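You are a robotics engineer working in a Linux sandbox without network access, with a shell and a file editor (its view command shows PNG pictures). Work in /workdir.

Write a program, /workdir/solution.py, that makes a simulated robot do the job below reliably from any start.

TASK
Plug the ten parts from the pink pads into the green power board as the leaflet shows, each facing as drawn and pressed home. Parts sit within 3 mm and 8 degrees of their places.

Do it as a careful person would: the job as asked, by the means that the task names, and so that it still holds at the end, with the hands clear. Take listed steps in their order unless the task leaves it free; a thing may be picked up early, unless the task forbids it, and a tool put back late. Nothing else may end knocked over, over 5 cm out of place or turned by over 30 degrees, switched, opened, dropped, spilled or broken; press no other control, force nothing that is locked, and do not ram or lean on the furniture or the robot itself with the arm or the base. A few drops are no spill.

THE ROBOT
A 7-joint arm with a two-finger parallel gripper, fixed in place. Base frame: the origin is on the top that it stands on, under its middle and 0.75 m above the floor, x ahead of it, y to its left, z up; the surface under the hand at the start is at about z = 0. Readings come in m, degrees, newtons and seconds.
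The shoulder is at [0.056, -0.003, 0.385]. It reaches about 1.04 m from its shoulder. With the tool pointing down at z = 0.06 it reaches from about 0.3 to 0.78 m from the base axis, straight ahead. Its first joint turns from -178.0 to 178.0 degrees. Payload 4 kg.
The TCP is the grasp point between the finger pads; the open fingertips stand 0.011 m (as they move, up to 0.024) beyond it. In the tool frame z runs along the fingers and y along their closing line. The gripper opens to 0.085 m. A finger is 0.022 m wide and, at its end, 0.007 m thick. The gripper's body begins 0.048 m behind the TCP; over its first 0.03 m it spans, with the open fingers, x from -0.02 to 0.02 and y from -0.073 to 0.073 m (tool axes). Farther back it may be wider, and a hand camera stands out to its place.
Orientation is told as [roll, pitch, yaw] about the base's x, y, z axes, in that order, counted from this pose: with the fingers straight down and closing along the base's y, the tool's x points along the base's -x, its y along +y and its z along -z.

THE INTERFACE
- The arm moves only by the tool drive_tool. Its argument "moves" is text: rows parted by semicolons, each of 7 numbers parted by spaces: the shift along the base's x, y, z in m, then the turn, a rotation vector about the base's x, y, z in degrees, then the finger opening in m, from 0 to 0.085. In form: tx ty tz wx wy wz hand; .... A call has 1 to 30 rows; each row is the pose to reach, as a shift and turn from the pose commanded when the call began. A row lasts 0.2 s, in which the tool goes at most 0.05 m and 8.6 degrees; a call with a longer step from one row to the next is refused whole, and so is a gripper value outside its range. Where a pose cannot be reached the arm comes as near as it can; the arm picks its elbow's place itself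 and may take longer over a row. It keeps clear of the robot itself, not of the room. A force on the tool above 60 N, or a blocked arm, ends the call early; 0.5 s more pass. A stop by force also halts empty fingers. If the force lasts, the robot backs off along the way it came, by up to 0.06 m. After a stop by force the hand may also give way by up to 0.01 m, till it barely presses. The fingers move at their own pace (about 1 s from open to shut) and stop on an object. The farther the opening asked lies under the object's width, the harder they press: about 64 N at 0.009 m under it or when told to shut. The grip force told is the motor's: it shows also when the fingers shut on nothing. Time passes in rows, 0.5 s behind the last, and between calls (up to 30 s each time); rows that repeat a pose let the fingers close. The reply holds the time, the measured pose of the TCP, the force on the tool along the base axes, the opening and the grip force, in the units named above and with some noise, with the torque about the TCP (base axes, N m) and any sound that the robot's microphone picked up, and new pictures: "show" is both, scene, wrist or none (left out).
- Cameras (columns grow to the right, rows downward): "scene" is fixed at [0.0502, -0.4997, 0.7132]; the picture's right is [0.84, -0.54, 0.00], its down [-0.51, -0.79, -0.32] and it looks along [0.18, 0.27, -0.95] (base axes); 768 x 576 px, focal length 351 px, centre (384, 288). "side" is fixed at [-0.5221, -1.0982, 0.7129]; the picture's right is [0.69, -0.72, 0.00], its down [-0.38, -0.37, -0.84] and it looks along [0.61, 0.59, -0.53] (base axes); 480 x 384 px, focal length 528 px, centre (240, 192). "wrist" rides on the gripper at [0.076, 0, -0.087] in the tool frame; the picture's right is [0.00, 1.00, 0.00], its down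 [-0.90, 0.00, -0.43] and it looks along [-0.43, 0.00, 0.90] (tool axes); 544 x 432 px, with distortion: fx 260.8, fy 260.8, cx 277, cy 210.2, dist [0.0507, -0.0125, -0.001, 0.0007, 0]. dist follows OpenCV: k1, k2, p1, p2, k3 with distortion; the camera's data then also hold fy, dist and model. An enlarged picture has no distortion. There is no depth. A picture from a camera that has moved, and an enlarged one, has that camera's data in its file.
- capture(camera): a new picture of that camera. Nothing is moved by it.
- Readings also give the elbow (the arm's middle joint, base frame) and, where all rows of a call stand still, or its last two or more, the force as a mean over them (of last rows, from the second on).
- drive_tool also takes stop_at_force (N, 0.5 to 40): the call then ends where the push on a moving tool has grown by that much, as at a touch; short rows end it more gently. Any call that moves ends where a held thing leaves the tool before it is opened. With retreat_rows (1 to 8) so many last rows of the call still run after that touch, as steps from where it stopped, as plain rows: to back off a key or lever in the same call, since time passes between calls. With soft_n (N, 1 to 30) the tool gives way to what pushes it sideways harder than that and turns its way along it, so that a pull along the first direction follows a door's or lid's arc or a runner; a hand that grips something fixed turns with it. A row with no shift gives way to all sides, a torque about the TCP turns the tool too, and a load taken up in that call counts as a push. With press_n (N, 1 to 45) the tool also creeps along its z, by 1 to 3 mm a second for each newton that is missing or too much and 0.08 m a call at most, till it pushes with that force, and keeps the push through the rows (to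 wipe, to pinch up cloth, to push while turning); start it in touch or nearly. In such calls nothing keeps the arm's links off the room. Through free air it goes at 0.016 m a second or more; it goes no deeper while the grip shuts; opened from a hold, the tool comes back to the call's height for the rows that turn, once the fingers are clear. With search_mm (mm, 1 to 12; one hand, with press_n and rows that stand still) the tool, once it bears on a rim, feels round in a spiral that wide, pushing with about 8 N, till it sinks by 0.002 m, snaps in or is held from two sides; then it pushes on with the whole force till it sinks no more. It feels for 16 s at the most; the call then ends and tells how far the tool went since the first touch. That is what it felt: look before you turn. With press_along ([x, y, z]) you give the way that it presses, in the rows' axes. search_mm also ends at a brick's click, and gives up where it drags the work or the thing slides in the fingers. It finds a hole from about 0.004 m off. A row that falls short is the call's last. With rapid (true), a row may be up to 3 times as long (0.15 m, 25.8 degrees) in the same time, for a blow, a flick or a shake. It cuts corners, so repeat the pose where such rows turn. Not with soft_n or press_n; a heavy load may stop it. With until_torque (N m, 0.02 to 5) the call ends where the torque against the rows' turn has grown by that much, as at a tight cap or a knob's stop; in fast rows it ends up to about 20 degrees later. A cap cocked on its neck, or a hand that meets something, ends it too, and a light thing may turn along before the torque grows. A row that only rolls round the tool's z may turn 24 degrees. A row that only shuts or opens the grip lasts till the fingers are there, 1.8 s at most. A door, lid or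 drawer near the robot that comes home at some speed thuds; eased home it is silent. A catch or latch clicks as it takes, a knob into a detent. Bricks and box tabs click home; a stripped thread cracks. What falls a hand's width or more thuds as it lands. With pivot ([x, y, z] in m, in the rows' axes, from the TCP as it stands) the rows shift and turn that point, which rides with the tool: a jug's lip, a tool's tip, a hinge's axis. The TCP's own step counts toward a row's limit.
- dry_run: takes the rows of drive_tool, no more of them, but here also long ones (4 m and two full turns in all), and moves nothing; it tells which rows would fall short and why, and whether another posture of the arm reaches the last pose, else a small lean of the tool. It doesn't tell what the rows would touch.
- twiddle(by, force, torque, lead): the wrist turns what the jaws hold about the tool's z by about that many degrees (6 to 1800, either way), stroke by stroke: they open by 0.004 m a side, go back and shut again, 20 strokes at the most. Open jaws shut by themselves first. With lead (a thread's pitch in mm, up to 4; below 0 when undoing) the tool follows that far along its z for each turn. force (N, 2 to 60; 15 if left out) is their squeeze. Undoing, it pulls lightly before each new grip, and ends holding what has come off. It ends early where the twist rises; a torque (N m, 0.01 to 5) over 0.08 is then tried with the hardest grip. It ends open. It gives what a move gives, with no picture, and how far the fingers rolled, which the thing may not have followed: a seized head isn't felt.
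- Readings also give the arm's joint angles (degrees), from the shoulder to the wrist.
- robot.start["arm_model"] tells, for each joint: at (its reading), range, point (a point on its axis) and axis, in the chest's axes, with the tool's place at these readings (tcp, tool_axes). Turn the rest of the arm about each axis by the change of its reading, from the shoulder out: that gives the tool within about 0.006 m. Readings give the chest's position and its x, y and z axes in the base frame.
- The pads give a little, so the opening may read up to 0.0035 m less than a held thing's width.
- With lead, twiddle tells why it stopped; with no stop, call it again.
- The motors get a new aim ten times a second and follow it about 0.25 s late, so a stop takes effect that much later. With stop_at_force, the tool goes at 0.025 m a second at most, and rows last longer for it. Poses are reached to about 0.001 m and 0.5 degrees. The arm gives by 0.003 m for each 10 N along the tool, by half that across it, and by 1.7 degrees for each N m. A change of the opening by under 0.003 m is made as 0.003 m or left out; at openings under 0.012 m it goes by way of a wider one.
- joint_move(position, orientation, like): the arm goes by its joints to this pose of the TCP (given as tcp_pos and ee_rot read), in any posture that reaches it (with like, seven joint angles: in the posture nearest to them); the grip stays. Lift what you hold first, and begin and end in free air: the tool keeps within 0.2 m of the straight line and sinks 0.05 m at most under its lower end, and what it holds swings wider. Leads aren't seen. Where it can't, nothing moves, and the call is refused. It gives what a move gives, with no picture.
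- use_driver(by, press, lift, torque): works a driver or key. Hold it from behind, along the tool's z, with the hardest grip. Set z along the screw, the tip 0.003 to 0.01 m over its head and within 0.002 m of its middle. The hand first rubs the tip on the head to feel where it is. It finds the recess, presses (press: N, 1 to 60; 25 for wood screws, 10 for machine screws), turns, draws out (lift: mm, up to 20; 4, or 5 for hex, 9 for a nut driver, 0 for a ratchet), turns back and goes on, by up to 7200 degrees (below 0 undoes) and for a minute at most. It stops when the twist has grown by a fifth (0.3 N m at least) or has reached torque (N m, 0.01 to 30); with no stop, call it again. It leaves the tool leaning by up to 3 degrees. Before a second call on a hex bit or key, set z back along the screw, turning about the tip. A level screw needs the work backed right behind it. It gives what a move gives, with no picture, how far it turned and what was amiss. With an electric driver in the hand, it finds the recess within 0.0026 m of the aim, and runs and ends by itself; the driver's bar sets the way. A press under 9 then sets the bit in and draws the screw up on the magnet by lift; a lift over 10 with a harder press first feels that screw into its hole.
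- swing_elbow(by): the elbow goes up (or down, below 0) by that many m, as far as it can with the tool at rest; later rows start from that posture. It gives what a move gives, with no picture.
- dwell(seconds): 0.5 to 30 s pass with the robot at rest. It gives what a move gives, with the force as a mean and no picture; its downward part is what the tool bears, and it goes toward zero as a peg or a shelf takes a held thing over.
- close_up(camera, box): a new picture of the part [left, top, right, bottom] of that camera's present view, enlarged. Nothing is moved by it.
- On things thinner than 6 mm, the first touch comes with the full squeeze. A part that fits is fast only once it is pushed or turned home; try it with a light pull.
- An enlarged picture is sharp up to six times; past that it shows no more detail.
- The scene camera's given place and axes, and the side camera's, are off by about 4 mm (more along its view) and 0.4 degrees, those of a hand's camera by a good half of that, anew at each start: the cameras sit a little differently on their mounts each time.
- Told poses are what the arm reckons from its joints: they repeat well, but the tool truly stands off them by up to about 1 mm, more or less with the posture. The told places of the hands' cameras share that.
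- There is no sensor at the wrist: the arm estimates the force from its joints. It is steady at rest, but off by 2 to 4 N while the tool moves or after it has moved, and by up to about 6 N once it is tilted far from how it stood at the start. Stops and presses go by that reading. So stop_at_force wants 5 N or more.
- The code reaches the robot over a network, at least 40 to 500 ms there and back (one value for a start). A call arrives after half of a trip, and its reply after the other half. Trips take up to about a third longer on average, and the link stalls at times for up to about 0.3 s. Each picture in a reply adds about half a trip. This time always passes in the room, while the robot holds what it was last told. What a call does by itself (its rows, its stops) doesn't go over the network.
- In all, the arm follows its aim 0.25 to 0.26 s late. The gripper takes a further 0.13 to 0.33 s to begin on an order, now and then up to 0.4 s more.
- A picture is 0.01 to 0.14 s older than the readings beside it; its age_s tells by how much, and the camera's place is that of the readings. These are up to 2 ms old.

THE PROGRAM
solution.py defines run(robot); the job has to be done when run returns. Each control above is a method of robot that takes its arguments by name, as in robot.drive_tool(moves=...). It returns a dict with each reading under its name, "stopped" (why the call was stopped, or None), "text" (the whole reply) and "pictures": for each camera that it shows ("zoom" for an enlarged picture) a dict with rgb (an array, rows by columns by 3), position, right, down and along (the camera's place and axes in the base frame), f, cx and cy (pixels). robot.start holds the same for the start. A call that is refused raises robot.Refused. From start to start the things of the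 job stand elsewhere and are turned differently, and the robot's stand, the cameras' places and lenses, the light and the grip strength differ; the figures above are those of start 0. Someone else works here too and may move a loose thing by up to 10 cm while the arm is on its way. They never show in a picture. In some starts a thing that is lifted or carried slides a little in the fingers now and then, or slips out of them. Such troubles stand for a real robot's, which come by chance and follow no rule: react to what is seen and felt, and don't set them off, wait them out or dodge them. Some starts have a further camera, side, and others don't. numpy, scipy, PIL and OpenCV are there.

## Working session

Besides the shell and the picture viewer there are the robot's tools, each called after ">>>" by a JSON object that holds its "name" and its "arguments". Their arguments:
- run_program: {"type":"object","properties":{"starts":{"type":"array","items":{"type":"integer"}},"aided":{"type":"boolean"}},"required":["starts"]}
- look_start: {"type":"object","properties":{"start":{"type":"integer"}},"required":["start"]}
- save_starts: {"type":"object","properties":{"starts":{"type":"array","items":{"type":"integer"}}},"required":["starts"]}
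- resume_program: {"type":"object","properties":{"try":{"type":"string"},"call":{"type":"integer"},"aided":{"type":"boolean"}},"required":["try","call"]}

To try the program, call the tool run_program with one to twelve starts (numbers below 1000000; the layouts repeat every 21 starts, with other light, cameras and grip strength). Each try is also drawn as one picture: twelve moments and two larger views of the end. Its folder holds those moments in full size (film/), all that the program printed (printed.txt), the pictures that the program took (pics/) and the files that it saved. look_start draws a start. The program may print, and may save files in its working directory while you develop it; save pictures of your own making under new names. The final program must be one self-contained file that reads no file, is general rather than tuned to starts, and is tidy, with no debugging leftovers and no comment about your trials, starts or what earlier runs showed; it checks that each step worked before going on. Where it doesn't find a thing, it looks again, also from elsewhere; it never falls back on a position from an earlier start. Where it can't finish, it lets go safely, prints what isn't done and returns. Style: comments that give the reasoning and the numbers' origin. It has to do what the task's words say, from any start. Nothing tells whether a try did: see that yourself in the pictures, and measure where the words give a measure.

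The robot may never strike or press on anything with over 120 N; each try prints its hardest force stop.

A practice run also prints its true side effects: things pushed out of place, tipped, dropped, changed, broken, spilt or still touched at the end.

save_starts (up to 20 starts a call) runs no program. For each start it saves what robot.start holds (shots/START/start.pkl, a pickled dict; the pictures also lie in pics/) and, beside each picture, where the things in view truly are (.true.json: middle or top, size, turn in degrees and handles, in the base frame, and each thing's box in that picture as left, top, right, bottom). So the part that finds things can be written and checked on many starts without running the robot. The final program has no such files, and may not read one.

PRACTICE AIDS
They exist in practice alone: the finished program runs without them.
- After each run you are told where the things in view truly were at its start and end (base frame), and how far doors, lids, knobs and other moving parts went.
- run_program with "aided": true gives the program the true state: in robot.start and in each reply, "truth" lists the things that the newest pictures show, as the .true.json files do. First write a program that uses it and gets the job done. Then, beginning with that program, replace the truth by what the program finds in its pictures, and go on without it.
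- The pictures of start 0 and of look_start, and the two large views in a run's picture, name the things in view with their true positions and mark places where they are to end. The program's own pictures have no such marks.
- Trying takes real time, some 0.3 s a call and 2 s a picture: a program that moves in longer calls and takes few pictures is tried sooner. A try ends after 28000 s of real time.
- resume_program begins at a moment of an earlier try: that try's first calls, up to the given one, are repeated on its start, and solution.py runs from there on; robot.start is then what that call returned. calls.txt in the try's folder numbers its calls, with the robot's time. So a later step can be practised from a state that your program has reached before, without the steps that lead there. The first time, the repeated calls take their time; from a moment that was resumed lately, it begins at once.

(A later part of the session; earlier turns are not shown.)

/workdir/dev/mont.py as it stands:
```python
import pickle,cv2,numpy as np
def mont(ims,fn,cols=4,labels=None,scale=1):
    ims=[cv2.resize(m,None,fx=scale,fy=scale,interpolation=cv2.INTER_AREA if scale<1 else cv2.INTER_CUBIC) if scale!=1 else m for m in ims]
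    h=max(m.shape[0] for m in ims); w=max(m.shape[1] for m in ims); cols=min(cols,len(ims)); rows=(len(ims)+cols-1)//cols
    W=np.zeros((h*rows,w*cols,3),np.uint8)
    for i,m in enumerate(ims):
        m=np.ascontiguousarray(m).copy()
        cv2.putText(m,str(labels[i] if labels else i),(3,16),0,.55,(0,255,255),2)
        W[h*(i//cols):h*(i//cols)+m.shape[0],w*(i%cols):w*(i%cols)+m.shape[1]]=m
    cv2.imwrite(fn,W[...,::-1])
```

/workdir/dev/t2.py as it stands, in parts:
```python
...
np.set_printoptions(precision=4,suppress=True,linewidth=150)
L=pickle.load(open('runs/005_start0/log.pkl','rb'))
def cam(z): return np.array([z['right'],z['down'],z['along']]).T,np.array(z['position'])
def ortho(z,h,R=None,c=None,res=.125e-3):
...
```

View /workdir/pics/m1.png

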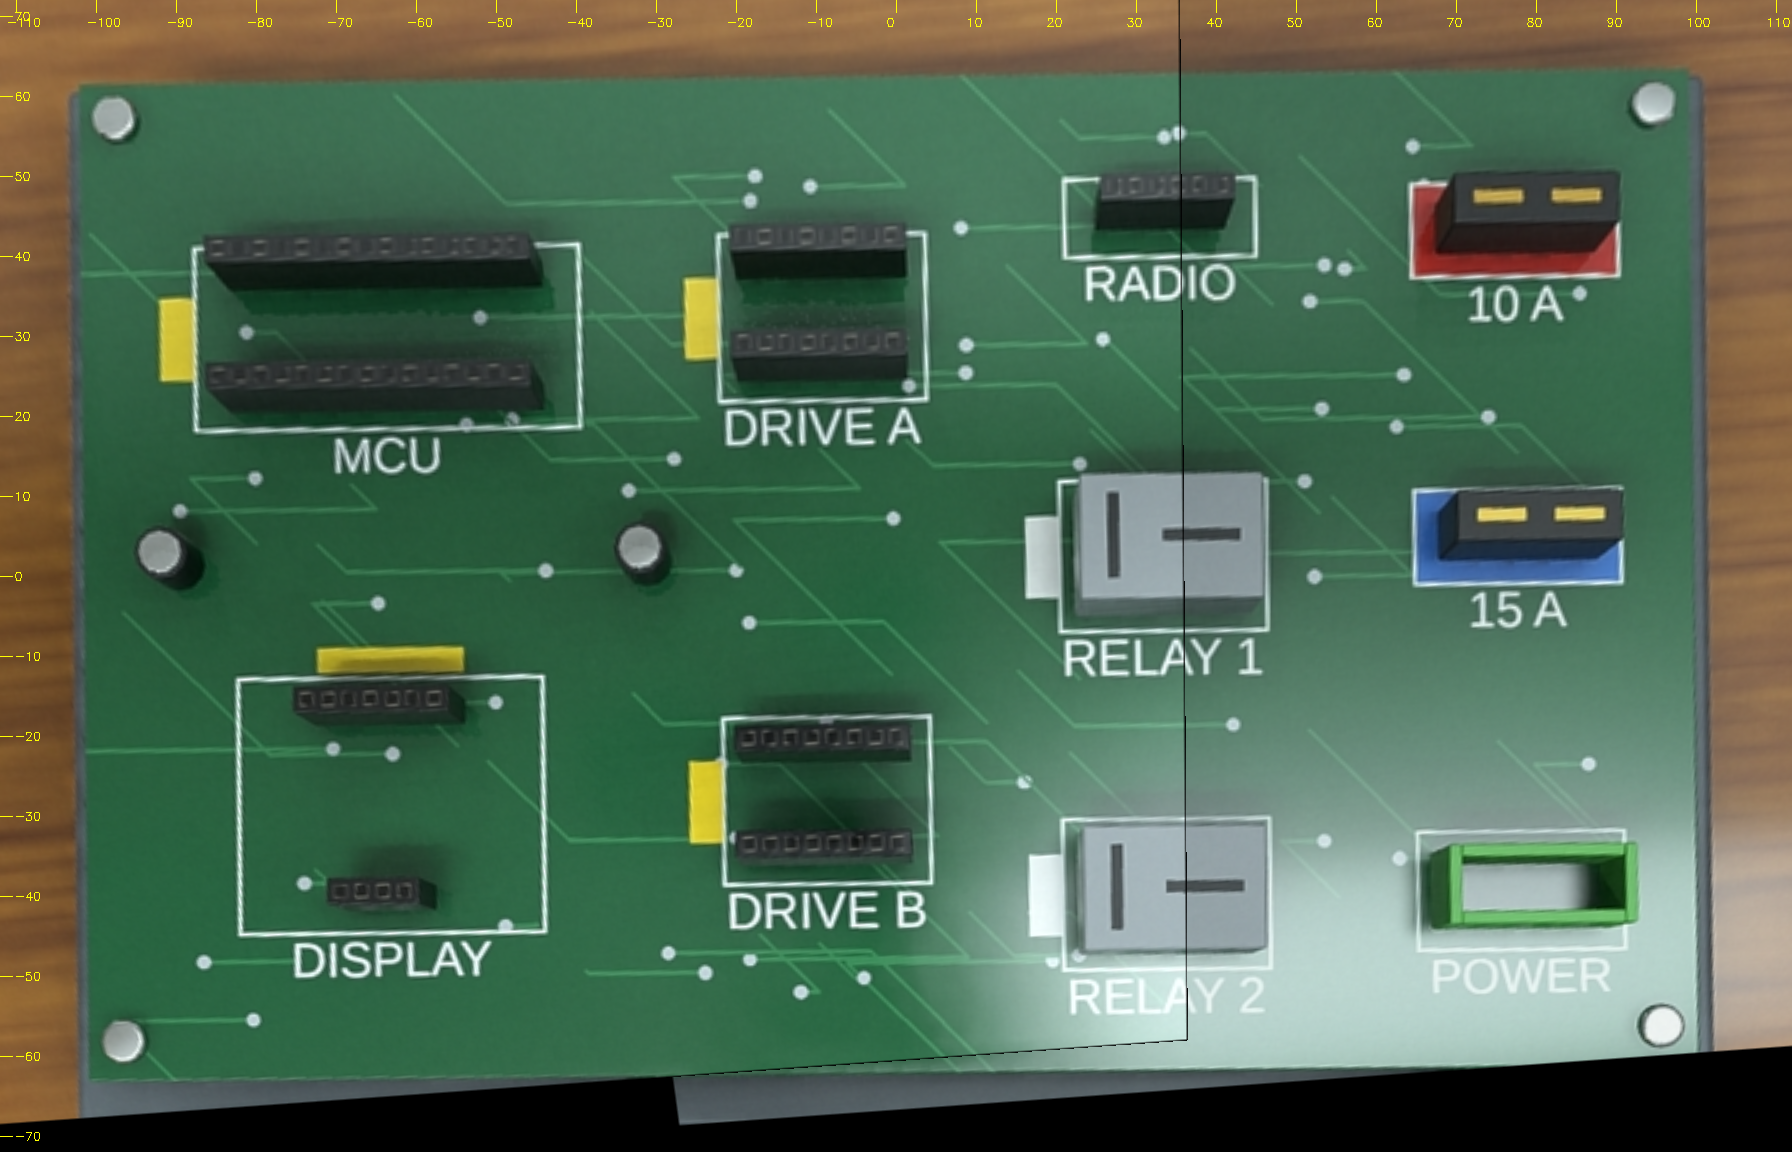

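```bash
mkdir -p /workdir/src; cd /workdir; cat > src/a_geom.py <<'E'
import itertools

import cv2
import numpy as np
from scipy.optimize import least_squares
from scipy.spatial.transform import Rotation

# ----------------------------------------------------------------------------
# Poses: 4 x 4 matrices, in mm
# ----------------------------------------------------------------------------

EX, EY, EZ = np.eye(3)


def pose(R=np.eye(3), p=(0, 0, 0)):
    T = np.eye(4)
    T[:3, :3], T[:3, 3] = R, p
    return T


def shift(p):
    return pose(p=p)


def unit(v):
    return v / np.maximum(np.linalg.norm(v, axis=-1, keepdims=True), 1e-9)


def turn(axis, degrees):
    return Rotation.from_rotvec(unit(np.asarray(axis, float)) * np.radians(degrees)).as_matrix()


def rotvec(R):
    return Rotation.from_matrix(R).as_rotvec()


def angle(R):
    return np.degrees(np.arccos(np.clip((np.trace(R[:3, :3]) - 1) / 2, -1, 1)))


def inv(T):
    return pose(T[:3, :3].T, -T[:3, :3].T @ T[:3, 3])


def carry(T, points):
    return np.asarray(points, float) @ T[:3, :3].T + T[:3, 3]


def nudged(T, step):
    """T shifted by step[:3] and turned about its own origin by step[3:] (radians, outer axes)."""
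    return pose(Rotation.from_rotvec(step[3:]).as_matrix() @ T[:3, :3], T[:3, 3] + step[:3])


def difference(T, T0):
    """The step that nudges T0 to T."""
    return np.r_[T[:3, 3] - T0[:3, 3], rotvec(T[:3, :3] @ T0[:3, :3].T)]


def heading(v):
    return np.degrees(np.arctan2(v[1], v[0]))


def squared_up(R):
    return Rotation.from_matrix(R).as_matrix()


E
cat > src/b_shape.py <<'E'
# ----------------------------------------------------------------------------
# Shapes made of coloured boxes, and fitting their edges to pictures
# ----------------------------------------------------------------------------

def box(x, y, z, colour, radius=0.0):
    """A box from its three spans; a span of no length makes it a print on a face."""
    return np.array([x[0], y[0], z[0]], float), np.array([x[1], y[1], z[1]], float), colour, radius


def span(middle, length):
    return middle - length / 2, middle + length / 2


def entry(lo, hi, origin, rays):
    """For each ray and box, how many ray lengths from the origin it enters (inf: never)."""
    scale = (1 / np.where(np.abs(rays) < 1e-9, 1e-9, rays)).astype(np.float32)
    near, far = np.float32(0), np.float32(np.inf)
    for k in range(3):
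        a = np.float32(lo[:, k] - origin[k]) * scale[..., k, None]
        b = np.float32(hi[:, k] - origin[k]) * scale[..., k, None]
        near, far = np.maximum(near, np.minimum(a, b)), np.minimum(far, np.maximum(a, b))
    return np.where(near <= far, near, np.inf)


class Shape:
    def __init__(self, boxes, pitch=1.0):
        self.boxes = boxes
        self.lo, self.hi = (np.array([b[i] for b in boxes]) for i in (0, 1))
        self.solid = (self.hi - self.lo).min(1) > 0
        self.size = self.hi.max(0) - self.lo.min(0)
        self.middle = (self.hi.max(0) + self.lo.min(0)) / 2
        self.corners = np.array([c for lo, hi in zip(self.lo[self.solid], self.hi[self.solid])
                                 for c in itertools.product(*zip(lo, hi))])
        rows = []
        for index, (lo, hi, _, radius) in enumerate(boxes):
            for k, i, j in ((0, 1, 2), (1, 2, 0), (2, 0, 1)):
                count = int((hi[k] - lo[k]) / pitch + 0.27)
                sides = [(-1, 1) if hi[a] > lo[a] else (0,) for a in (i, j)]
                for si, sj in itertools.product(*sides):
                    n1, n2 = np.eye(3)[i] * si, np.eye(3)[j] * sj
                    core = (lo + hi) / 2 + (n1 + n2) * ((hi - lo) / 2 - radius)
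                    for t in (np.arange(count) + 0.5) / max(count, 1) - 0.5:
                        rows.append(np.r_[core + np.eye(3)[k] * t * (hi[k] - lo[k] - 2 * radius),
                                          np.eye(3)[k], n1, n2, radius, index])
        rows = np.array(rows)
        self.core, self.way, self.n1, self.n2 = (rows[:, a:a + 3] for a in (0, 3, 6, 9))
        self.radius, self.owner = rows[:, 12:13], rows[:, 13].astype(int)

    def hides(self, eye, points, owner=None):
        """Which points lie behind one of the boxes (other than their own) for that eye."""
        rays = points - eye
        first = entry(self.lo[self.solid] + 0.03, self.hi[self.solid] - 0.03, eye, rays)
        if owner is not None:
            first[owner[:, None] == np.flatnonzero(self.solid)] = np.inf
        return first.min(1) < 1 - 0.05 / np.linalg.norm(rays, axis=1)

    def edges(self, eye):
        """Points on all edges as they appear from the eye, and which of them show."""
        sight = eye - self.core
        f1, f2 = (sight * self.n1).sum(1) > 0, (sight * self.n2).sum(1) > 0
        # A rounded edge appears at its crest between two seen faces, else where the sight grazes it.
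        crest = unit(self.n1 + self.n2)
        graze = unit(np.cross(self.way, sight))
        graze *= np.sign((graze * crest).sum(1, keepdims=True))
        points = self.core + self.radius * np.where((f1 & f2)[:, None], crest, graze)
        shown = f1 | f2 | ~self.solid[self.owner]
        shown[shown] = ~self.hides(eye, points[shown], self.owner[shown])
        return points, shown


class View:
    """One picture, undistorted, with its camera's pose T (right, down, along)."""

    def __init__(self, picture, mount=np.eye(4)):
        self.rgb, self.f = np.ascontiguousarray(picture["rgb"], np.uint8), picture["f"]
        self.centre = np.array([picture["cx"], picture["cy"]]) - 0.5
        if picture.get("dist") is not None:
            K = np.array([[self.f, 0, self.centre[0]], [0, self.f, self.centre[1]], [0, 0, 1]])
            self.rgb = cv2.undistort(self.rgb, K, np.array(picture["dist"], float))
        axes = np.array([picture[k] for k in ("right", "down", "along")], float).T
        self.told = pose(squared_up(axes), 1000 * np.array(picture["position"], float))
        self.T = self.told @ mount
        self.size = np.array(self.rgb.shape[1::-1])
        # Colour gradients as a tensor, relative to the brightness so that shaded edges count too.
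        soft = cv2.GaussianBlur(self.rgb.astype(np.float32), (0, 0), 1.0)
        level = cv2.GaussianBlur(soft.mean(2), (0, 0), 2.0)[..., None] + 40
        gx, gy = (cv2.Sobel(soft, cv2.CV_32F, a, 1 - a, scale=1 / 8) / level for a in (1, 0))
        self.tensor = np.dstack([(gx * gx).sum(2), (gx * gy).sum(2), (gy * gy).sum(2)])

    def project(self, points):
        c = carry(inv(self.T), points)
        return self.f * c[..., :2] / np.maximum(c[..., 2:], 1) + self.centre

    def rays(self, pixels):
        flat = (np.asarray(pixels, float) - self.centre) / self.f
        return np.concatenate([flat, np.ones_like(flat[..., :1])], -1) @ self.T[:3, :3].T

    def on_level(self, pixels, z):
        rays = self.rays(pixels)
        return self.T[:3, 3] + rays * (z - self.T[2, 3]) / np.minimum(rays[..., 2:], -1e-3)

    def inside(self, pixels, border=0):
        return ((pixels >= border) & (pixels <= self.size - 1 - border)).all(-1)


def sample(image, pixels):
    return cv2.remap(image, np.float32(pixels), None, cv2.INTER_LINEAR)


class Matches:
    """For each visible edge point of a shape, the picture's four best edges along its normal."""

    def __init__(self, shape, T, view, reach, others=()):
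        eye = view.T[:3, 3]
        points, shown = shape.edges(carry(inv(T), eye))
        world = carry(T, points)
        shown &= view.inside(view.project(world), 4)
        for other, where in others:
            back = inv(where)
            shown[shown] = ~other.hides(carry(back, eye), carry(back, world[shown]))
        self.view, self.index = view, np.flatnonzero(shown)
        self.points, world = points[shown], world[shown]
        self.pixels = view.project(world)
        self.grain = np.maximum(carry(inv(view.T), world)[:, 2], 1) / view.f  # mm per pixel
        along = view.project(world + shape.way[shown] @ T[:3, :3].T) - self.pixels
        # Foreshortened edges crowd their points; weigh them by their length in the picture.
        self.length = np.minimum(np.linalg.norm(along, axis=1) * self.grain, 1)
        along = unit(along)
        self.normal = along[:, ::-1] * [1, -1]
        self.offset = self.strength = np.zeros((0, 4))
        if not len(world):
            return
        most = int(np.clip(reach / np.median(self.grain), 4, 40))
        steps = np.arange(-most - 1, most + 2)
        line = self.pixels[:, None] + steps[:, None] * self.normal[:, None]
        J = sum(sample(view.tensor, line + s * along[:, None]) for s in (-2, 0, 2)) / 3
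        nx, ny = self.normal[:, :1], self.normal[:, 1:]
        across = J[..., 0] * nx * nx + 2 * J[..., 1] * nx * ny + J[..., 2] * ny * ny
        # Edges that run more than about 25 degrees off the expected way cancel out here.
        value = np.sqrt(np.maximum(across - 4 * (J[..., 0] + J[..., 2] - across), 0))
        a, b, c = value[:, :-2], value[:, 1:-1], value[:, 2:]
        peak = np.where((b > a) & (b >= c), b, 0)
        place = steps[1:-1] + np.clip((c - a) / (2 * np.maximum(2 * b - a - c, 1e-9)), -0.5, 0.5)
        strength = peak ** 2 / (peak ** 2 + 0.025 ** 2)  # camera grain stays under 0.01
        best = np.argsort(-strength * (1 - 0.5 * np.abs(place) / most), axis=1)[:, :4]
        self.offset = np.take_along_axis(place, best, 1)
        self.strength = np.take_along_axis(strength, best, 1)

    def gaps(self, T, blur):
        """Gap (mm) from each point to its likely edge, its weight, and how well an edge is met."""
        moved = ((self.view.project(carry(T, self.points)) - self.pixels) * self.normal).sum(1)
        gap = (self.offset - moved[:, None]) * self.grain[:, None]
        blur = np.maximum(blur, 0.8 * self.grain)[:, None]
        near = self.strength * np.exp(-0.5 * (gap / blur) ** 2)
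        total = near.sum(1)
        return ((near * gap).sum(1) / (total + 1e-9), self.length * total / (total + 0.25),
                near.max(1, initial=0))

    def slopes(self, T):
        """How each point moves along its normal (mm) as T is nudged."""
        arm = self.points @ T[:3, :3].T
        c = carry(inv(self.view.T), arm + T[:3, 3])
        pull = np.c_[self.normal, -(self.normal * c[:, :2]).sum(1) / c[:, 2]] @ self.view.T[:3, :3].T
        return np.c_[pull, np.cross(arm, pull)]


def fit(shape, T, views, reaches=(2.5, 1.2, 0.6), prior=None, others=()):
    """Pull a shape's pose onto the edges in the views, searching within each reach (mm) in turn.

    prior is a pose and its 6 x 6 inverse covariance. Returns the pose, the share of the visible
    edges that were met, and the inverse covariance that the pictures alone give.
    """
    damping = np.diag([0.3] * 3 + [30] * 3)
    for reach in reaches:
        found = [Matches(shape, T, view, reach, others) for view in views]
        for blur in reach * np.array([0.5, 0.4, 0.3, 0.25, 0.2]):
            H, g = np.zeros((6, 6)), np.zeros(6)
            for m in found:
                gap, weight, _ = m.gaps(T, blur)
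                J = m.slopes(T)
                # Neighbouring points err alike, so each counts as if it were good to 0.3 mm only.
                H += J.T * weight @ J / 0.3 ** 2
                g += J.T @ (weight * gap) / 0.3 ** 2
            held, pull = (0, 0) if prior is None else (prior[1], prior[1] @ difference(prior[0], T))
            T = nudged(T, np.linalg.solve(H + held + damping, g + pull))
    met = sum((m.gaps(T, 0.2)[2] * m.length).sum() for m in found)
    return T, met / (sum(m.length.sum() for m in found) + 5), H


E
cat > dev/lib.py <<'E'
import pickle,glob,json,sys,os,time
for _f in sorted(glob.glob('/workdir/src/[a-y]_*.py')): exec(compile(open(_f).read(),_f,'exec'))
exec(open('/workdir/dev/mont.py').read())
np.set_printoptions(precision=2,suppress=True,linewidth=170)
def draw(view,shape,T,others=(),img=None,blur=.2):
    im=view.rgb.copy() if img is None else img
    m=Matches(shape,T,view,.6,others)
    if not len(m.points): return im
    g,w,met=m.gaps(T,blur)
    for p,k in zip(m.pixels,met):
        cv2.circle(im,(int(p[0]*16+.5),int(p[1]*16+.5)),18,(0,255,255) if k>.4 else (255,60,0),-1,cv2.LINE_AA,4)
    return im
def crop(im,view,T,shape,half=170):
    c=view.project(carry(T,shape.middle)).astype(int); im=cv2.copyMakeBorder(im,600,600,600,600,0); c=np.clip(c,-300,800)+600
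    return im[c[1]-half:c[1]+half,c[0]-half:c[0]+half]
def calibrate(make,P,groups,free,reaches=(1.5,1,.6,.5,.4),pri=.02,verbose=True,pitch=1.):
    """groups: list of dict(T=object pose, views=[View], others=..). Each view gets own small pose offset."""
    P=dict(P)
    for reach in reaches:
        S=Shape(make(P),pitch); dS=[]
        for k in free:
            for e in (1e-3,-1e-3):
                Q=dict(P); Q[k]+=e; s=Shape(make(Q),pitch)
                if len(s.core)==len(S.core): break
            dS.append((s,e))
        n=len(free); nv=sum(len(g['views']) for g in groups); N=n+6*len(groups)+6*nv
        ms=[];iv=0
        for gi,g in enumerate(groups):
            g.setdefault('d',[np.zeros(6) for v in g['views']])
            for vi,v in enumerate(g['views']):
                T=nudged(g['T'],g['d'][vi]); m=Matches(S,T,v,reach,g.get('others',lambda v:())(v)); eye=carry(inv(T),v.T[:3,3])
                D=np.stack([(s.edges(eye)[0][m.index]-m.points)/e for s,e in dS],2) if n else np.zeros((len(m.points),3,0))
                ms.append((gi,vi,iv,m,D)); iv+=1
        for blur in reach*np.array([.5,.4,.3,.25,.2]):
            H=np.eye(N)*1e-3; b=np.zeros(N); H[:n,:n]+=np.eye(n)*pri*100
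            for gi,vi,iv,m,D in ms:
                g=groups[gi]; T=nudged(g['T'],g['d'][vi])
                i1=n+6*gi; i2=n+6*len(groups)+6*iv
                W=1/np.array(g.get('sd',[.4]*3+[.002]*3))**2
                H[i2:i2+6,i2:i2+6]+=np.diag(W); b[i2:i2+6]-=W*g['d'][vi]
                if not len(m.points): continue
                gap,w,_=m.gaps(T,blur); J=m.slopes(T); Jp=np.einsum('ni,nik->nk',J[:,:3]@T[:3,:3],D)
                idx=np.r_[np.arange(n),i1+np.arange(6),i2+np.arange(6)]; JJ=np.c_[Jp,J,J]
                H[np.ix_(idx,idx)]+=JJ.T*w@JJ/.04; b[idx]+=JJ.T@(w*gap)/.04
            x=np.linalg.solve(H,b)
            for i,k in enumerate(free): P[k]+=x[i]
            for gi,g in enumerate(groups): g['T']=nudged(g['T'],x[n+6*gi:n+6*gi+6])
            for gi,vi,iv,m,D in ms:
                groups[gi]['d'][vi]=groups[gi]['d'][vi]+x[n+6*len(groups)+6*iv:][:6]; m.points=m.points+D@x[:n]
    sd=np.sqrt(np.diag(np.linalg.inv(H)))[:n]
    if verbose: print(' '.join('%s=%.2f(%d)'%(k,P[k],s*100) for k,s in zip(free,sd)))
    return P
E
cat > dev/calb.py <<'E'
exec(open('dev/lib.py').read())
L=pickle.load(open('runs/005_start0/log.pkl','rb'))
P=dict(lw=.45,pw=200,ph=124,hh=8,hw=3.4,he=1,rh=8,rw=23,rd=16,fh=8,fw=21,fd=6.5,th=8,tw=22.5,td=10,tt=1.5,s1x=-7,s1l=10.5,s1w=1.4,s2x=4,s2l=9.6,fsx=4.8,fsl=6,fsw=1.6,mrow=15.5,drow=13,d1=11.5,d2=-11.5,ry=0,ty=0,hs=1.3)
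S=dict(mcu=(-62,30.3,48,23.2),da=(-8,32.3,26,21),db=(-8,-28,26,21),dis=(-62,-28,38,32),rad=(34.6,44.4,24,10),r1=(34.6,2.2,26,19),r2=(34.6,-40,26,19),f1=(79,42.3,26,11.5),f2=(79,4,26,11.5),pw=(79,-40,26,15))
for k,v in S.items():
    for n,x in zip('xywh',v): P[k+'_'+n]=x
    P[k+'_dx']=0; P[k+'_dy']=0
def make(P):
    B=[box(span(0,P['pw']),span(0,P['ph']),(-1.6,0),'board')]
    for k in S:
        x,y,w,h=[P[k+'_'+n] for n in 'xywh']
        for s in (1,-1): B.append(box(span(x,w+s*P['lw']),span(y,h+s*P['lw']),(0,0),'white'))
        x+=P[k+'_dx']; y+=P[k+'_dy']
        def hdr(n,yy):
            B.append(box(span(x,n*2.54+P['he']),span(yy,P['hw']),(0,P['hh']),'black',.1))
        if k=='mcu': hdr(15,y+P['mrow']/2); hdr(15,y-P['mrow']/2)
        if k in('da','db'): hdr(8,y+P['drow']/2); hdr(8,y-P['drow']/2)
        if k=='dis': hdr(7,y+P['d1']); hdr(4,y-P['d1'])
        if k=='rad': hdr(6,y)
        if k in('r1','r2'):
            z=(P['rh'],)*2
            B+=[box(span(x,P['rw']),span(y,P['rd']),(0,P['rh']),'grey',.5),box(span(x+P['s1x'],P['s1w']),span(y,P['s1l']),z,'black'),box(span(x+P['s2x'],P['s2l']),span(y,P['s1w']),z,'black')]
        if k in('f1','f2'):
            z=(P['fh'],)*2
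            B+=[box(span(x,P['fw']),span(y,P['fd']),(0,P['fh']),'black',.3)]+[box(span(x+s*P['fsx'],P['fsl']),span(y,P['fsw']),z,'y') for s in(1,-1)]
        if k=='pw':
            for s in(1,-1):
                B+=[box(span(x,P['tw']-2*P['tt']),span(y+s*(P['td']-P['tt'])/2,P['tt']),(0,P['th']),'g',.1),box(span(x+s*(P['tw']-P['tt'])/2,P['tt']),span(y,P['td']),(0,P['th']),'g',.1)]
    return B
if __name__=='__main__':
    I=[i for i,l in enumerate(L) if l['tag'] in('board','half','sock')]
    V=[View(L[i]['z']) for i in I]
    T=pose(turn(EZ,-93.5),[26,-424,21]); Sh=Shape(make(P),2.)
    # per-station rigid fits
    st={}
    for i,v in zip(I,V): st.setdefault(tuple(L[i]['tcp']),[]).append(v)
    Ts={}
    for k,vs in st.items():
        Tk,q,H=fit(Sh,T,vs,(6,4,2.5,1.2,.6)); Ts[k]=Tk
        print(k,round(q,2),difference(Tk,T)*[1,1,1,57.3,57.3,57.3])
    pickle.dump((st,Ts),open('/tmp/st.pkl','wb'))
E
python3 dev/calb.py
```

```text
(0.0368, -0.4251, 0.1697) 0.62 [ 0.1   0.03  1.09 -0.13  0.08  0.11]
(0.0256, -0.4355, 0.1698) 0.62 [ 0.75  1.07  1.19  0.19 -0.42  0.15]
(0.016, -0.4251, 0.1695) 0.59 [ 1.69 -0.17  1.17 -0.19 -0.76  0.07]
(0.0264, -0.4142, 0.1697) 0.59 [ 0.9  -0.63  1.1  -0.57 -0.24  0.02]
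(0.094, -0.3599, 0.1142) 0.79 [-0.25 -0.27  0.91  0.24 -0.35  0.05]
(0.0038, -0.3603, 0.0961) 0.82 [ 0.33  0.08  1.26 -0.07  0.22  0.01]
(0.03, -0.3335, 0.0964) 0.79 [ 1.15  0.54  1.14 -0.23 -0.09  0.12]
(0.09, -0.4193, 0.1144) 0.73 [-0.49 -0.23  0.72  0.28 -1.21  0.12]
(-0.0001, -0.4198, 0.0962) 0.74 [0.22 0.32 1.35 0.   0.22 0.06]
(0.0266, -0.393, 0.0962) 0.64 [ 0.87  0.72  1.08  0.24 -0.14  0.09]
(0.0863, -0.4845, 0.1139) 0.65 [-0.53  0.52  0.9  -0.89  0.28 -0.07]
(-0.0048, -0.4843, 0.0961) 0.63 [-0.57  0.62  2.07 -0.35  0.8  -0.24]
(0.0217, -0.4584, 0.0969) 0.67 [0.63 0.67 0.77 0.09 0.02 0.21]
```

```bash
cd /workdir; cat > dev/calb2.py <<'E'
__name__='x'
exec(open('dev/calb.py').read())
st,Ts=pickle.load(open('/tmp/st.pkl','rb'))
T=pose(turn(EZ,-93.45),[26.3,-423.8,22.1])
G=[dict(T=Ts[k],views=vs,sd=[.03]*3+[.0002]*3) for k,vs in st.items()]
free=[k for k in P if k not in('pw','ry','ty','hs','d2')]
P=calibrate(make,P,G,free,(2,1.5,1,.7,.5,.4,.4),pitch=2.)
for g in G: print(difference(g['T'],T)*[1,1,1,57.3,57.3,57.3])
pickle.dump((P,G),open('/tmp/bP.pkl','wb'))
Sh=Shape(make(P),1.)
ims=[]
for gi in (5,8,11):
    for v in G[gi]['views']: ims.append(draw(v,Sh,G[gi]['T']))
mont(ims,'pics/m1.png',3)
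E
time python3 dev/calb2.py
```

```text
lw=0.00(0) ph=123.90(1) hh=8.43(1) hw=3.26(0) he=0.88(2) rh=8.87(2) rw=22.26(2) rd=15.13(1) fh=8.90(3) fw=20.03(3) fd=6.17(1) th=8.87(3) tw=22.75(3) td=9.71(2) tt=1.62(1) s1x=-7.04(1) s1l=11.03(7) s1w=1.51(1) s2x=3.46(4) s2l=10.11(7) fsx=4.61(3) fsl=6.87(6) fsw=1.88(3) mrow=15.21(1) drow=12.78(1) d1=11.54(1) mcu_x=-61.50(1) mcu_y=30.55(1) mcu_w=47.86(2) mcu_h=22.69(1) mcu_dx=-0.44(2) mcu_dy=-0.47(1) da_x=-7.40(1) da_y=32.54(1) da_w=25.79(2) da_h=20.69(1) da_dx=-0.48(2) da_dy=-0.46(1) db_x=-7.40(1) db_y=-27.56(1) db_w=25.82(2) db_h=20.69(1) db_dx=-0.41(2) db_dy=-0.53(1) dis_x=-61.54(1) dis_y=-28.54(1) dis_w=37.91(1) dis_h=31.67(1) dis_dx=-0.46(2) dis_dy=0.40(1) rad_x=34.20(2) rad_y=44.49(1) rad_w=24.67(3) rad_h=9.67(2) rad_dx=-0.07(3) rad_dy=-0.39(1) r1_x=34.58(1) r1_y=2.44(1) r1_w=25.78(2) r1_h=18.73(1) r1_dx=-0.34(1) r1_dy=-0.36(1) r2_x=34.62(1) r2_y=-39.95(1) r2_w=25.85(2) r2_h=19.42(2) r2_dx=-0.36(1) r2_dy=-0.09(1) f1_x=78.21(2) f1_y=42.13(1) f1_w=26.55(3) f1_h=12.32(2) f1_dx=-0.02(2) f1_dy=-0.01(1) f2_x=78.27(2) f2_y=4.04(1) f2_w=26.58(3) f2_h=12.46(2) f2_dx=-0.04(2) f2_dy=0.01(1) pw_x=78.74(2) pw_y=-39.60(1) pw_w=25.66(3) pw_h=14.77(2) pw_dx=-0.45(2) pw_dy=-0.44(1)
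[-0.31 -0.22  0.2  -0.05 -0.05  0.02]
[ 0.54  0.95  0.16  0.11 -0.21  0.04]
[ 1.56 -0.45  0.01 -0.09 -0.41  0.03]
[ 0.6  -1.27  0.11 -0.28 -0.13 -0.01]
[-0.43 -0.31 -0.02 -0.11 -0.28 -0.01]
[ 0.48  0.03 -0.38 -0.06 -0.   -0.02]
[ 0.89  0.62 -0.21  0.14  0.03 -0.01]
[-0.75 -0.27  0.66  0.15 -0.03  0.  ]
[-0.33  0.18  0.41 -0.04  0.15 -0.05]
[ 0.6   0.73  0.03  0.   -0.02 -0.03]
[-0.93 -0.05  0.15 -0.35 -0.06 -0.04]
[-0.34  0.01 -0.02 -0.16  0.11 -0.1 ]
[ 0.38  0.51 -0.25  0.07 -0.11  0.08]Traceback (most recent call last):
  File "/workdir/dev/calb2.py", line 9, in <module>
    pickle.dump((P,G),open('/tmp/bP.pkl','wb'))
    ~~~~~~~~~~~^^^^^^^^^^^^^^^^^^^^^^^^^^^^^^^^
_pickle.PicklingError: Can't pickle <class 'x.View'>: import of module 'x' failed

real	0m41.340s
user	0m42.538s
sys	0m0.712s
```

View /workdir/pics/m1.png

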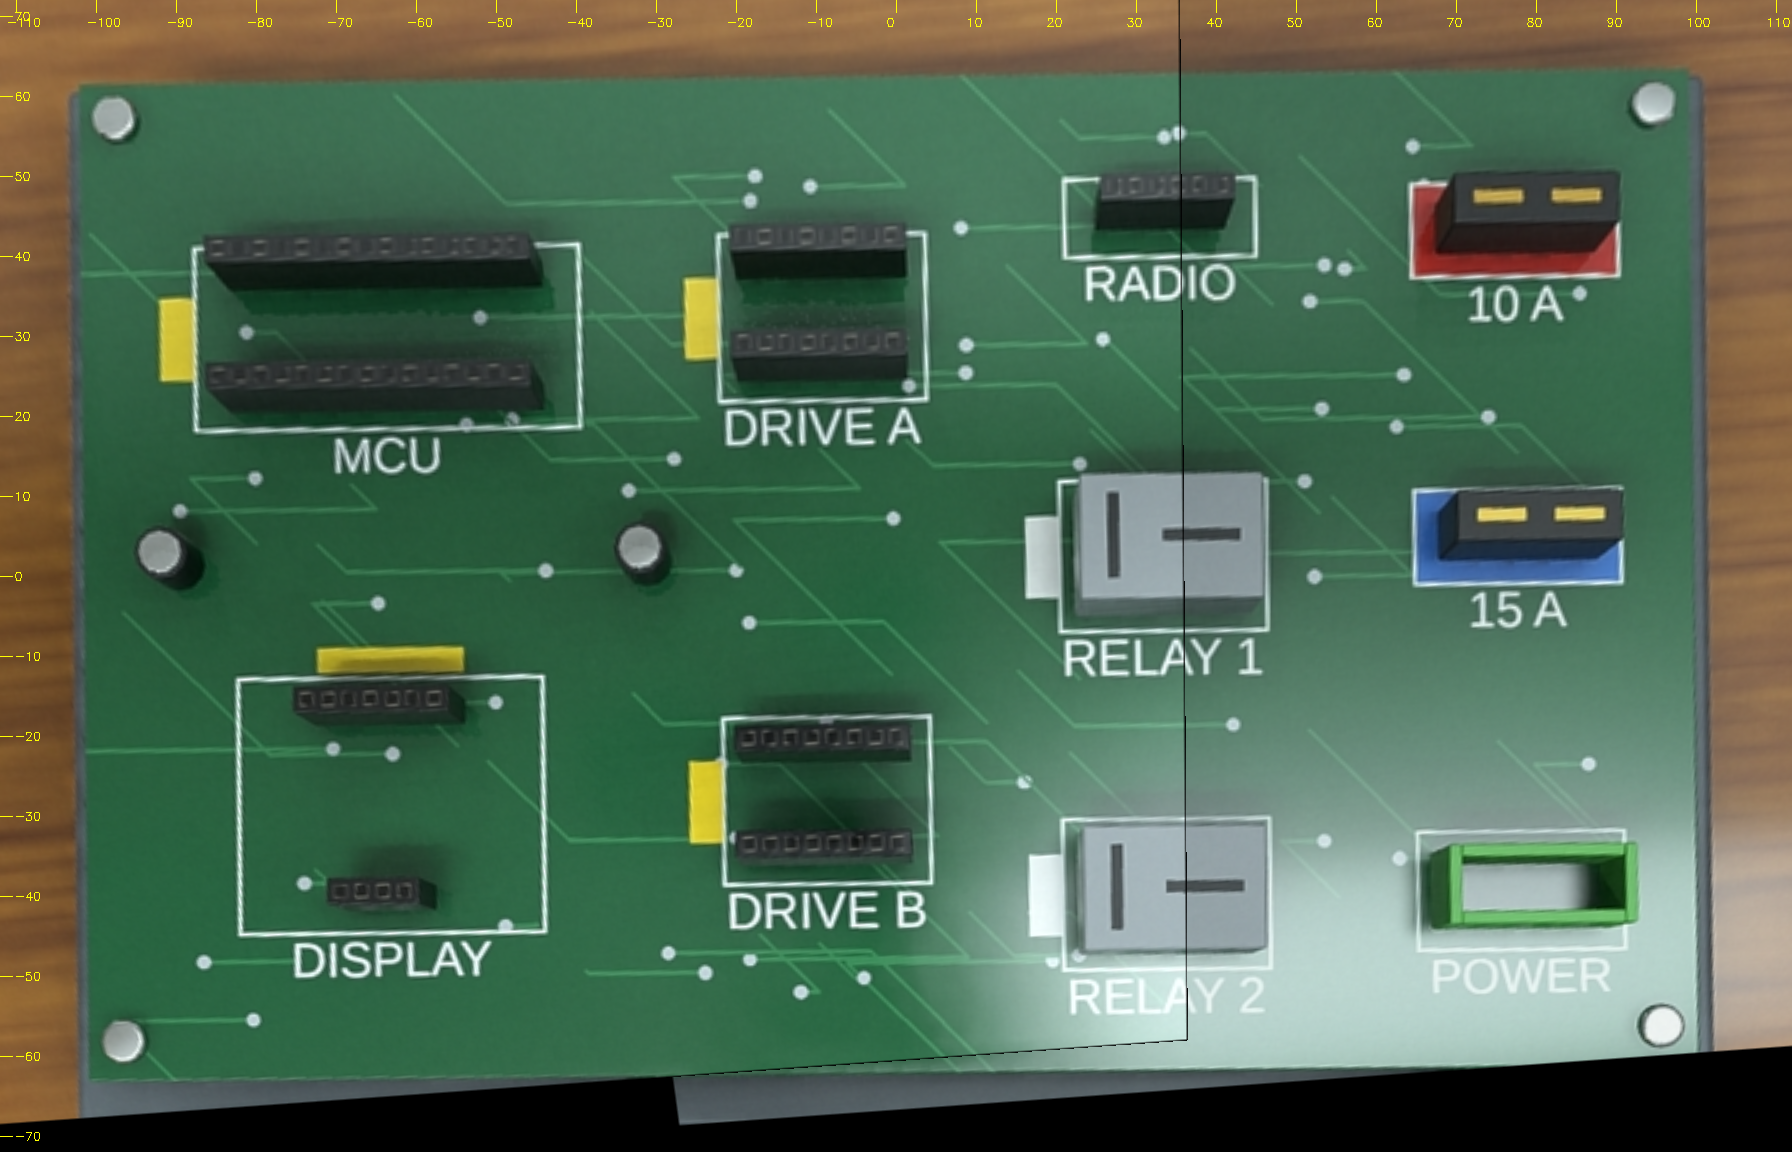

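```bash
cd /workdir; python3 - <<'E'
s=open('src/b_shape.py').read()
s=s.replace("""        self.radius, self.owner = rows[:, 12:13], rows[:, 13].astype(int)
""","""        self.radius, self.owner = rows[:, 12:13], rows[:, 13].astype(int)
        # Prints are known to be lighter (+1) or darker (-1) than what surrounds them.
        light = np.array([1 if b[2] in ("white", "yellow") else -1 for b in boxes])
        self.tone = (light * ~self.solid)[self.owner]
""")
s=s.replace("""        self.tensor = np.dstack([(gx * gx).sum(2), (gx * gy).sum(2), (gy * gy).sum(2)])
""","""        self.tensor = np.dstack([(gx * gx).sum(2), (gx * gy).sum(2), (gy * gy).sum(2)])
        self.slope = np.dstack([gx.sum(2), gy.sum(2)])
""")
s=s.replace("""        a, b, c = value[:, :-2]""","""        outward = view.project(world + 0.1 * (shape.n1 + shape.n2)[shown] @ T[:3, :3].T) - self.pixels
        rise = self.normal * (-shape.tone[shown] * (outward * self.normal).sum(1))[:, None]
        value *= (sample(view.slope, line) * rise[:, None]).sum(2) >= 0
        a, b, c = value[:, :-2]""")
open('src/b_shape.py','w').write(s)
s=open('dev/calb.py').read()
s=s.replace("(0,0),'white'))","(0,0),'white' if s>0 else 'board'))").replace("z,'y')","z,'yellow')")
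s=s.replace("S=dict(mcu=(-62,30.3,48,23.2),da=(-8,32.3,26,21),db=(-8,-28,26,21),dis=(-62,-28,38,32),rad=(34.6,44.4,24,10),r1=(34.6,2.2,26,19),r2=(34.6,-40,26,19),f1=(79,42.3,26,11.5),f2=(79,4,26,11.5),pw=(79,-40,26,15))","S=dict(mcu=(-62,30,48,23),da=(-8,32,26,21),db=(-8,-28,26,21),dis=(-62,-28,38,32),rad=(34,44,24,10),r1=(34,2,26,19),r2=(34,-40,26,19),f1=(78,42,26,12),f2=(78,4,26,12),pw=(78,-40,26,15))\nP.update(lw=.6,hh=8.5,hw=3.25,he=.9,rh=9,rw=22.2,rd=15.1,fh=9,fw=20,fd=6.2,th=9,tw=22.7,td=9.7,tt=1.6,s1l=11,s1w=1.5,s2x=3.5,s2l=10,fsx=4.6,fsl=6.8,fsw=1.8,mrow=15.24,drow=12.7)")
s=s.replace("[26,-424,21]","[26.3,-424,22.2]").replace("(6,4,2.5,1.2,.6)","(3,2,1.2,.6)").replace("if __name__=='__main__':","if 1:").replace("    pickle.dump((st,Ts),open('/tmp/st.pkl','wb'))","").replace("        print(k,round(q,2),difference(Tk,T)*[1,1,1,57.3,57.3,57.3])\n","")
s+='''
G=[dict(T=Ts[k],views=vs,sd=[.03]*3+[.0002]*3) for k,vs in st.items()]
free=[k for k in P if k not in('pw','ry','ty','hs','d2') and k[-3:] not in('_dx','_dy')]
P=calibrate(make,P,G,free,(1,.7,.5,.4,.4),pitch=2.)
for g in G: print(difference(g['T'],T)*[1,1,1,57.3,57.3,57.3])
pickle.dump((P,[(g['T'],g['views'][0].told) for g in G]),open('/tmp/bP.pkl','wb'))
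Sh=Shape(make(P),1.)
ims=[]
for gi in (5,11):
    for v in G[gi]['views']: ims.append(draw(v,Sh,G[gi]['T']))
mont(ims,'pics/m1.png',2)
# hand-eye
def res(x):
    X=nudged(np.eye(4),x[:6]); B=nudged(T,x[6:]); r=[]
    for g in G:
        c=g['views'][0].told; r.append(difference(c@X@inv(c)@g['T'],B)/([.4]*3+[.002]*3))
    return np.r_[np.ravel(r),x[:6]/([2.5]*3+[.004]*3)]
o=least_squares(res,np.zeros(12)); print('mount',o.x[:6]*[1,1,1,57.3,57.3,57.3],'board',nudged(T,o.x[6:])[:3,3],o.x[9:]*57.3)
print(o.fun[:-6].reshape(-1,6)*([.4]*3+[.002*57.3]*3)); print(np.sqrt(np.diag(np.linalg.inv(o.jac.T@o.jac)))*([1,1,1,57.3,57.3,57.3]*2))
'''
open('dev/calb.py','w').write(s)
E
time python3 dev/calb.py
```

```text
lw=0.92(0) ph=123.86(1) hh=8.43(1) hw=3.25(0) he=0.90(2) rh=8.90(2) rw=22.24(2) rd=15.12(1) fh=8.91(2) fw=20.05(3) fd=6.15(1) th=8.88(3) tw=22.72(3) td=9.68(2) tt=1.59(1) s1x=-7.01(1) s1l=11.07(7) s1w=1.51(1) s2x=3.51(4) s2l=10.13(7) fsx=4.63(3) fsl=6.89(6) fsw=1.86(3) mrow=15.20(1) drow=12.77(1) d1=11.54(1) mcu_x=-62.00(1) mcu_y=30.06(1) mcu_w=47.84(2) mcu_h=22.67(1) da_x=-7.91(1) da_y=32.08(0) da_w=25.82(2) da_h=20.64(1) db_x=-7.91(1) db_y=-28.05(0) db_w=25.86(2) db_h=20.62(1) dis_x=-62.05(1) dis_y=-28.09(1) dis_w=37.89(1) dis_h=31.67(1) rad_x=34.16(1) rad_y=44.05(1) rad_w=23.78(3) rad_h=9.66(2) r1_x=34.17(1) r1_y=2.06(1) r1_w=25.82(2) r1_h=18.61(2) r2_x=34.20(1) r2_y=-40.02(1) r2_w=25.85(3) r2_h=18.62(2) f1_x=78.20(1) f1_y=42.09(1) f1_w=25.73(3) f1_h=11.51(2) f2_x=78.25(1) f2_y=4.02(1) f2_w=25.74(3) f2_h=11.64(2) pw_x=78.26(1) pw_y=-40.03(1) pw_w=25.73(3) pw_h=14.66(2)
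[-0.33 -0.03  0.15 -0.01 -0.05  0.08]
[ 0.53  1.13  0.09  0.15 -0.19  0.07]
[ 1.58 -0.27 -0.03 -0.06 -0.38  0.07]
[ 0.6  -1.08  0.05 -0.24 -0.1   0.04]
[-0.43 -0.2  -0.22  0.06 -0.33  0.04]
[ 0.09  0.09 -0.12 -0.02  0.05  0.06]
[ 0.9   0.79 -0.16  0.06  0.03  0.06]
[-0.64 -0.25 -0.    0.07 -0.5   0.09]
[-0.15  0.27  0.1  -0.06  0.05 -0.  ]
[ 0.65  0.86 -0.02  0.2  -0.03  0.07]
[-0.77  0.06  0.15 -0.22 -0.14 -0.07]
[-0.43  0.16 -0.01 -0.09  0.09  0.01]
[ 0.47  0.74 -0.22  0.14 -0.05  0.1 ]
mount [ 0.11  0.89 -0.31 -0.1  -0.07  0.2 ] board [  26.83 -424.     23.04] [-0.01 -0.18 -0.16]
[[ 0.23 -0.08  0.09  0.01  0.03  0.02]
 [-0.05  0.04  0.02  0.06 -0.03  0.02]
 [-0.03 -0.21 -0.09 -0.06 -0.1   0.01]
 [ 0.12  0.01 -0.01 -0.13  0.1  -0.01]
 [-0.17 -0.08 -0.43  0.07 -0.25 -0.01]
 [ 0.07 -0.04 -0.02  0.06  0.13  0.02]
 [ 0.01  0.07  0.13 -0.04  0.14  0.02]
 [-0.16 -0.14 -0.2   0.08 -0.41  0.04]
 [ 0.04  0.14  0.28  0.02  0.13 -0.05]
 [-0.03  0.13  0.18  0.1   0.08  0.03]
 [-0.05  0.15 -0.05 -0.21 -0.06 -0.12]
 [-0.01  0.01  0.25 -0.01  0.17 -0.03]
 [ 0.02 -0.01 -0.14  0.05  0.07  0.06]]
[0.23 0.45 0.68 0.04 0.06 0.09 0.13 0.14 0.79 0.04 0.04 0.11]
real	0m25.372s
user	0m26.603s
sys	0m0.173s
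```

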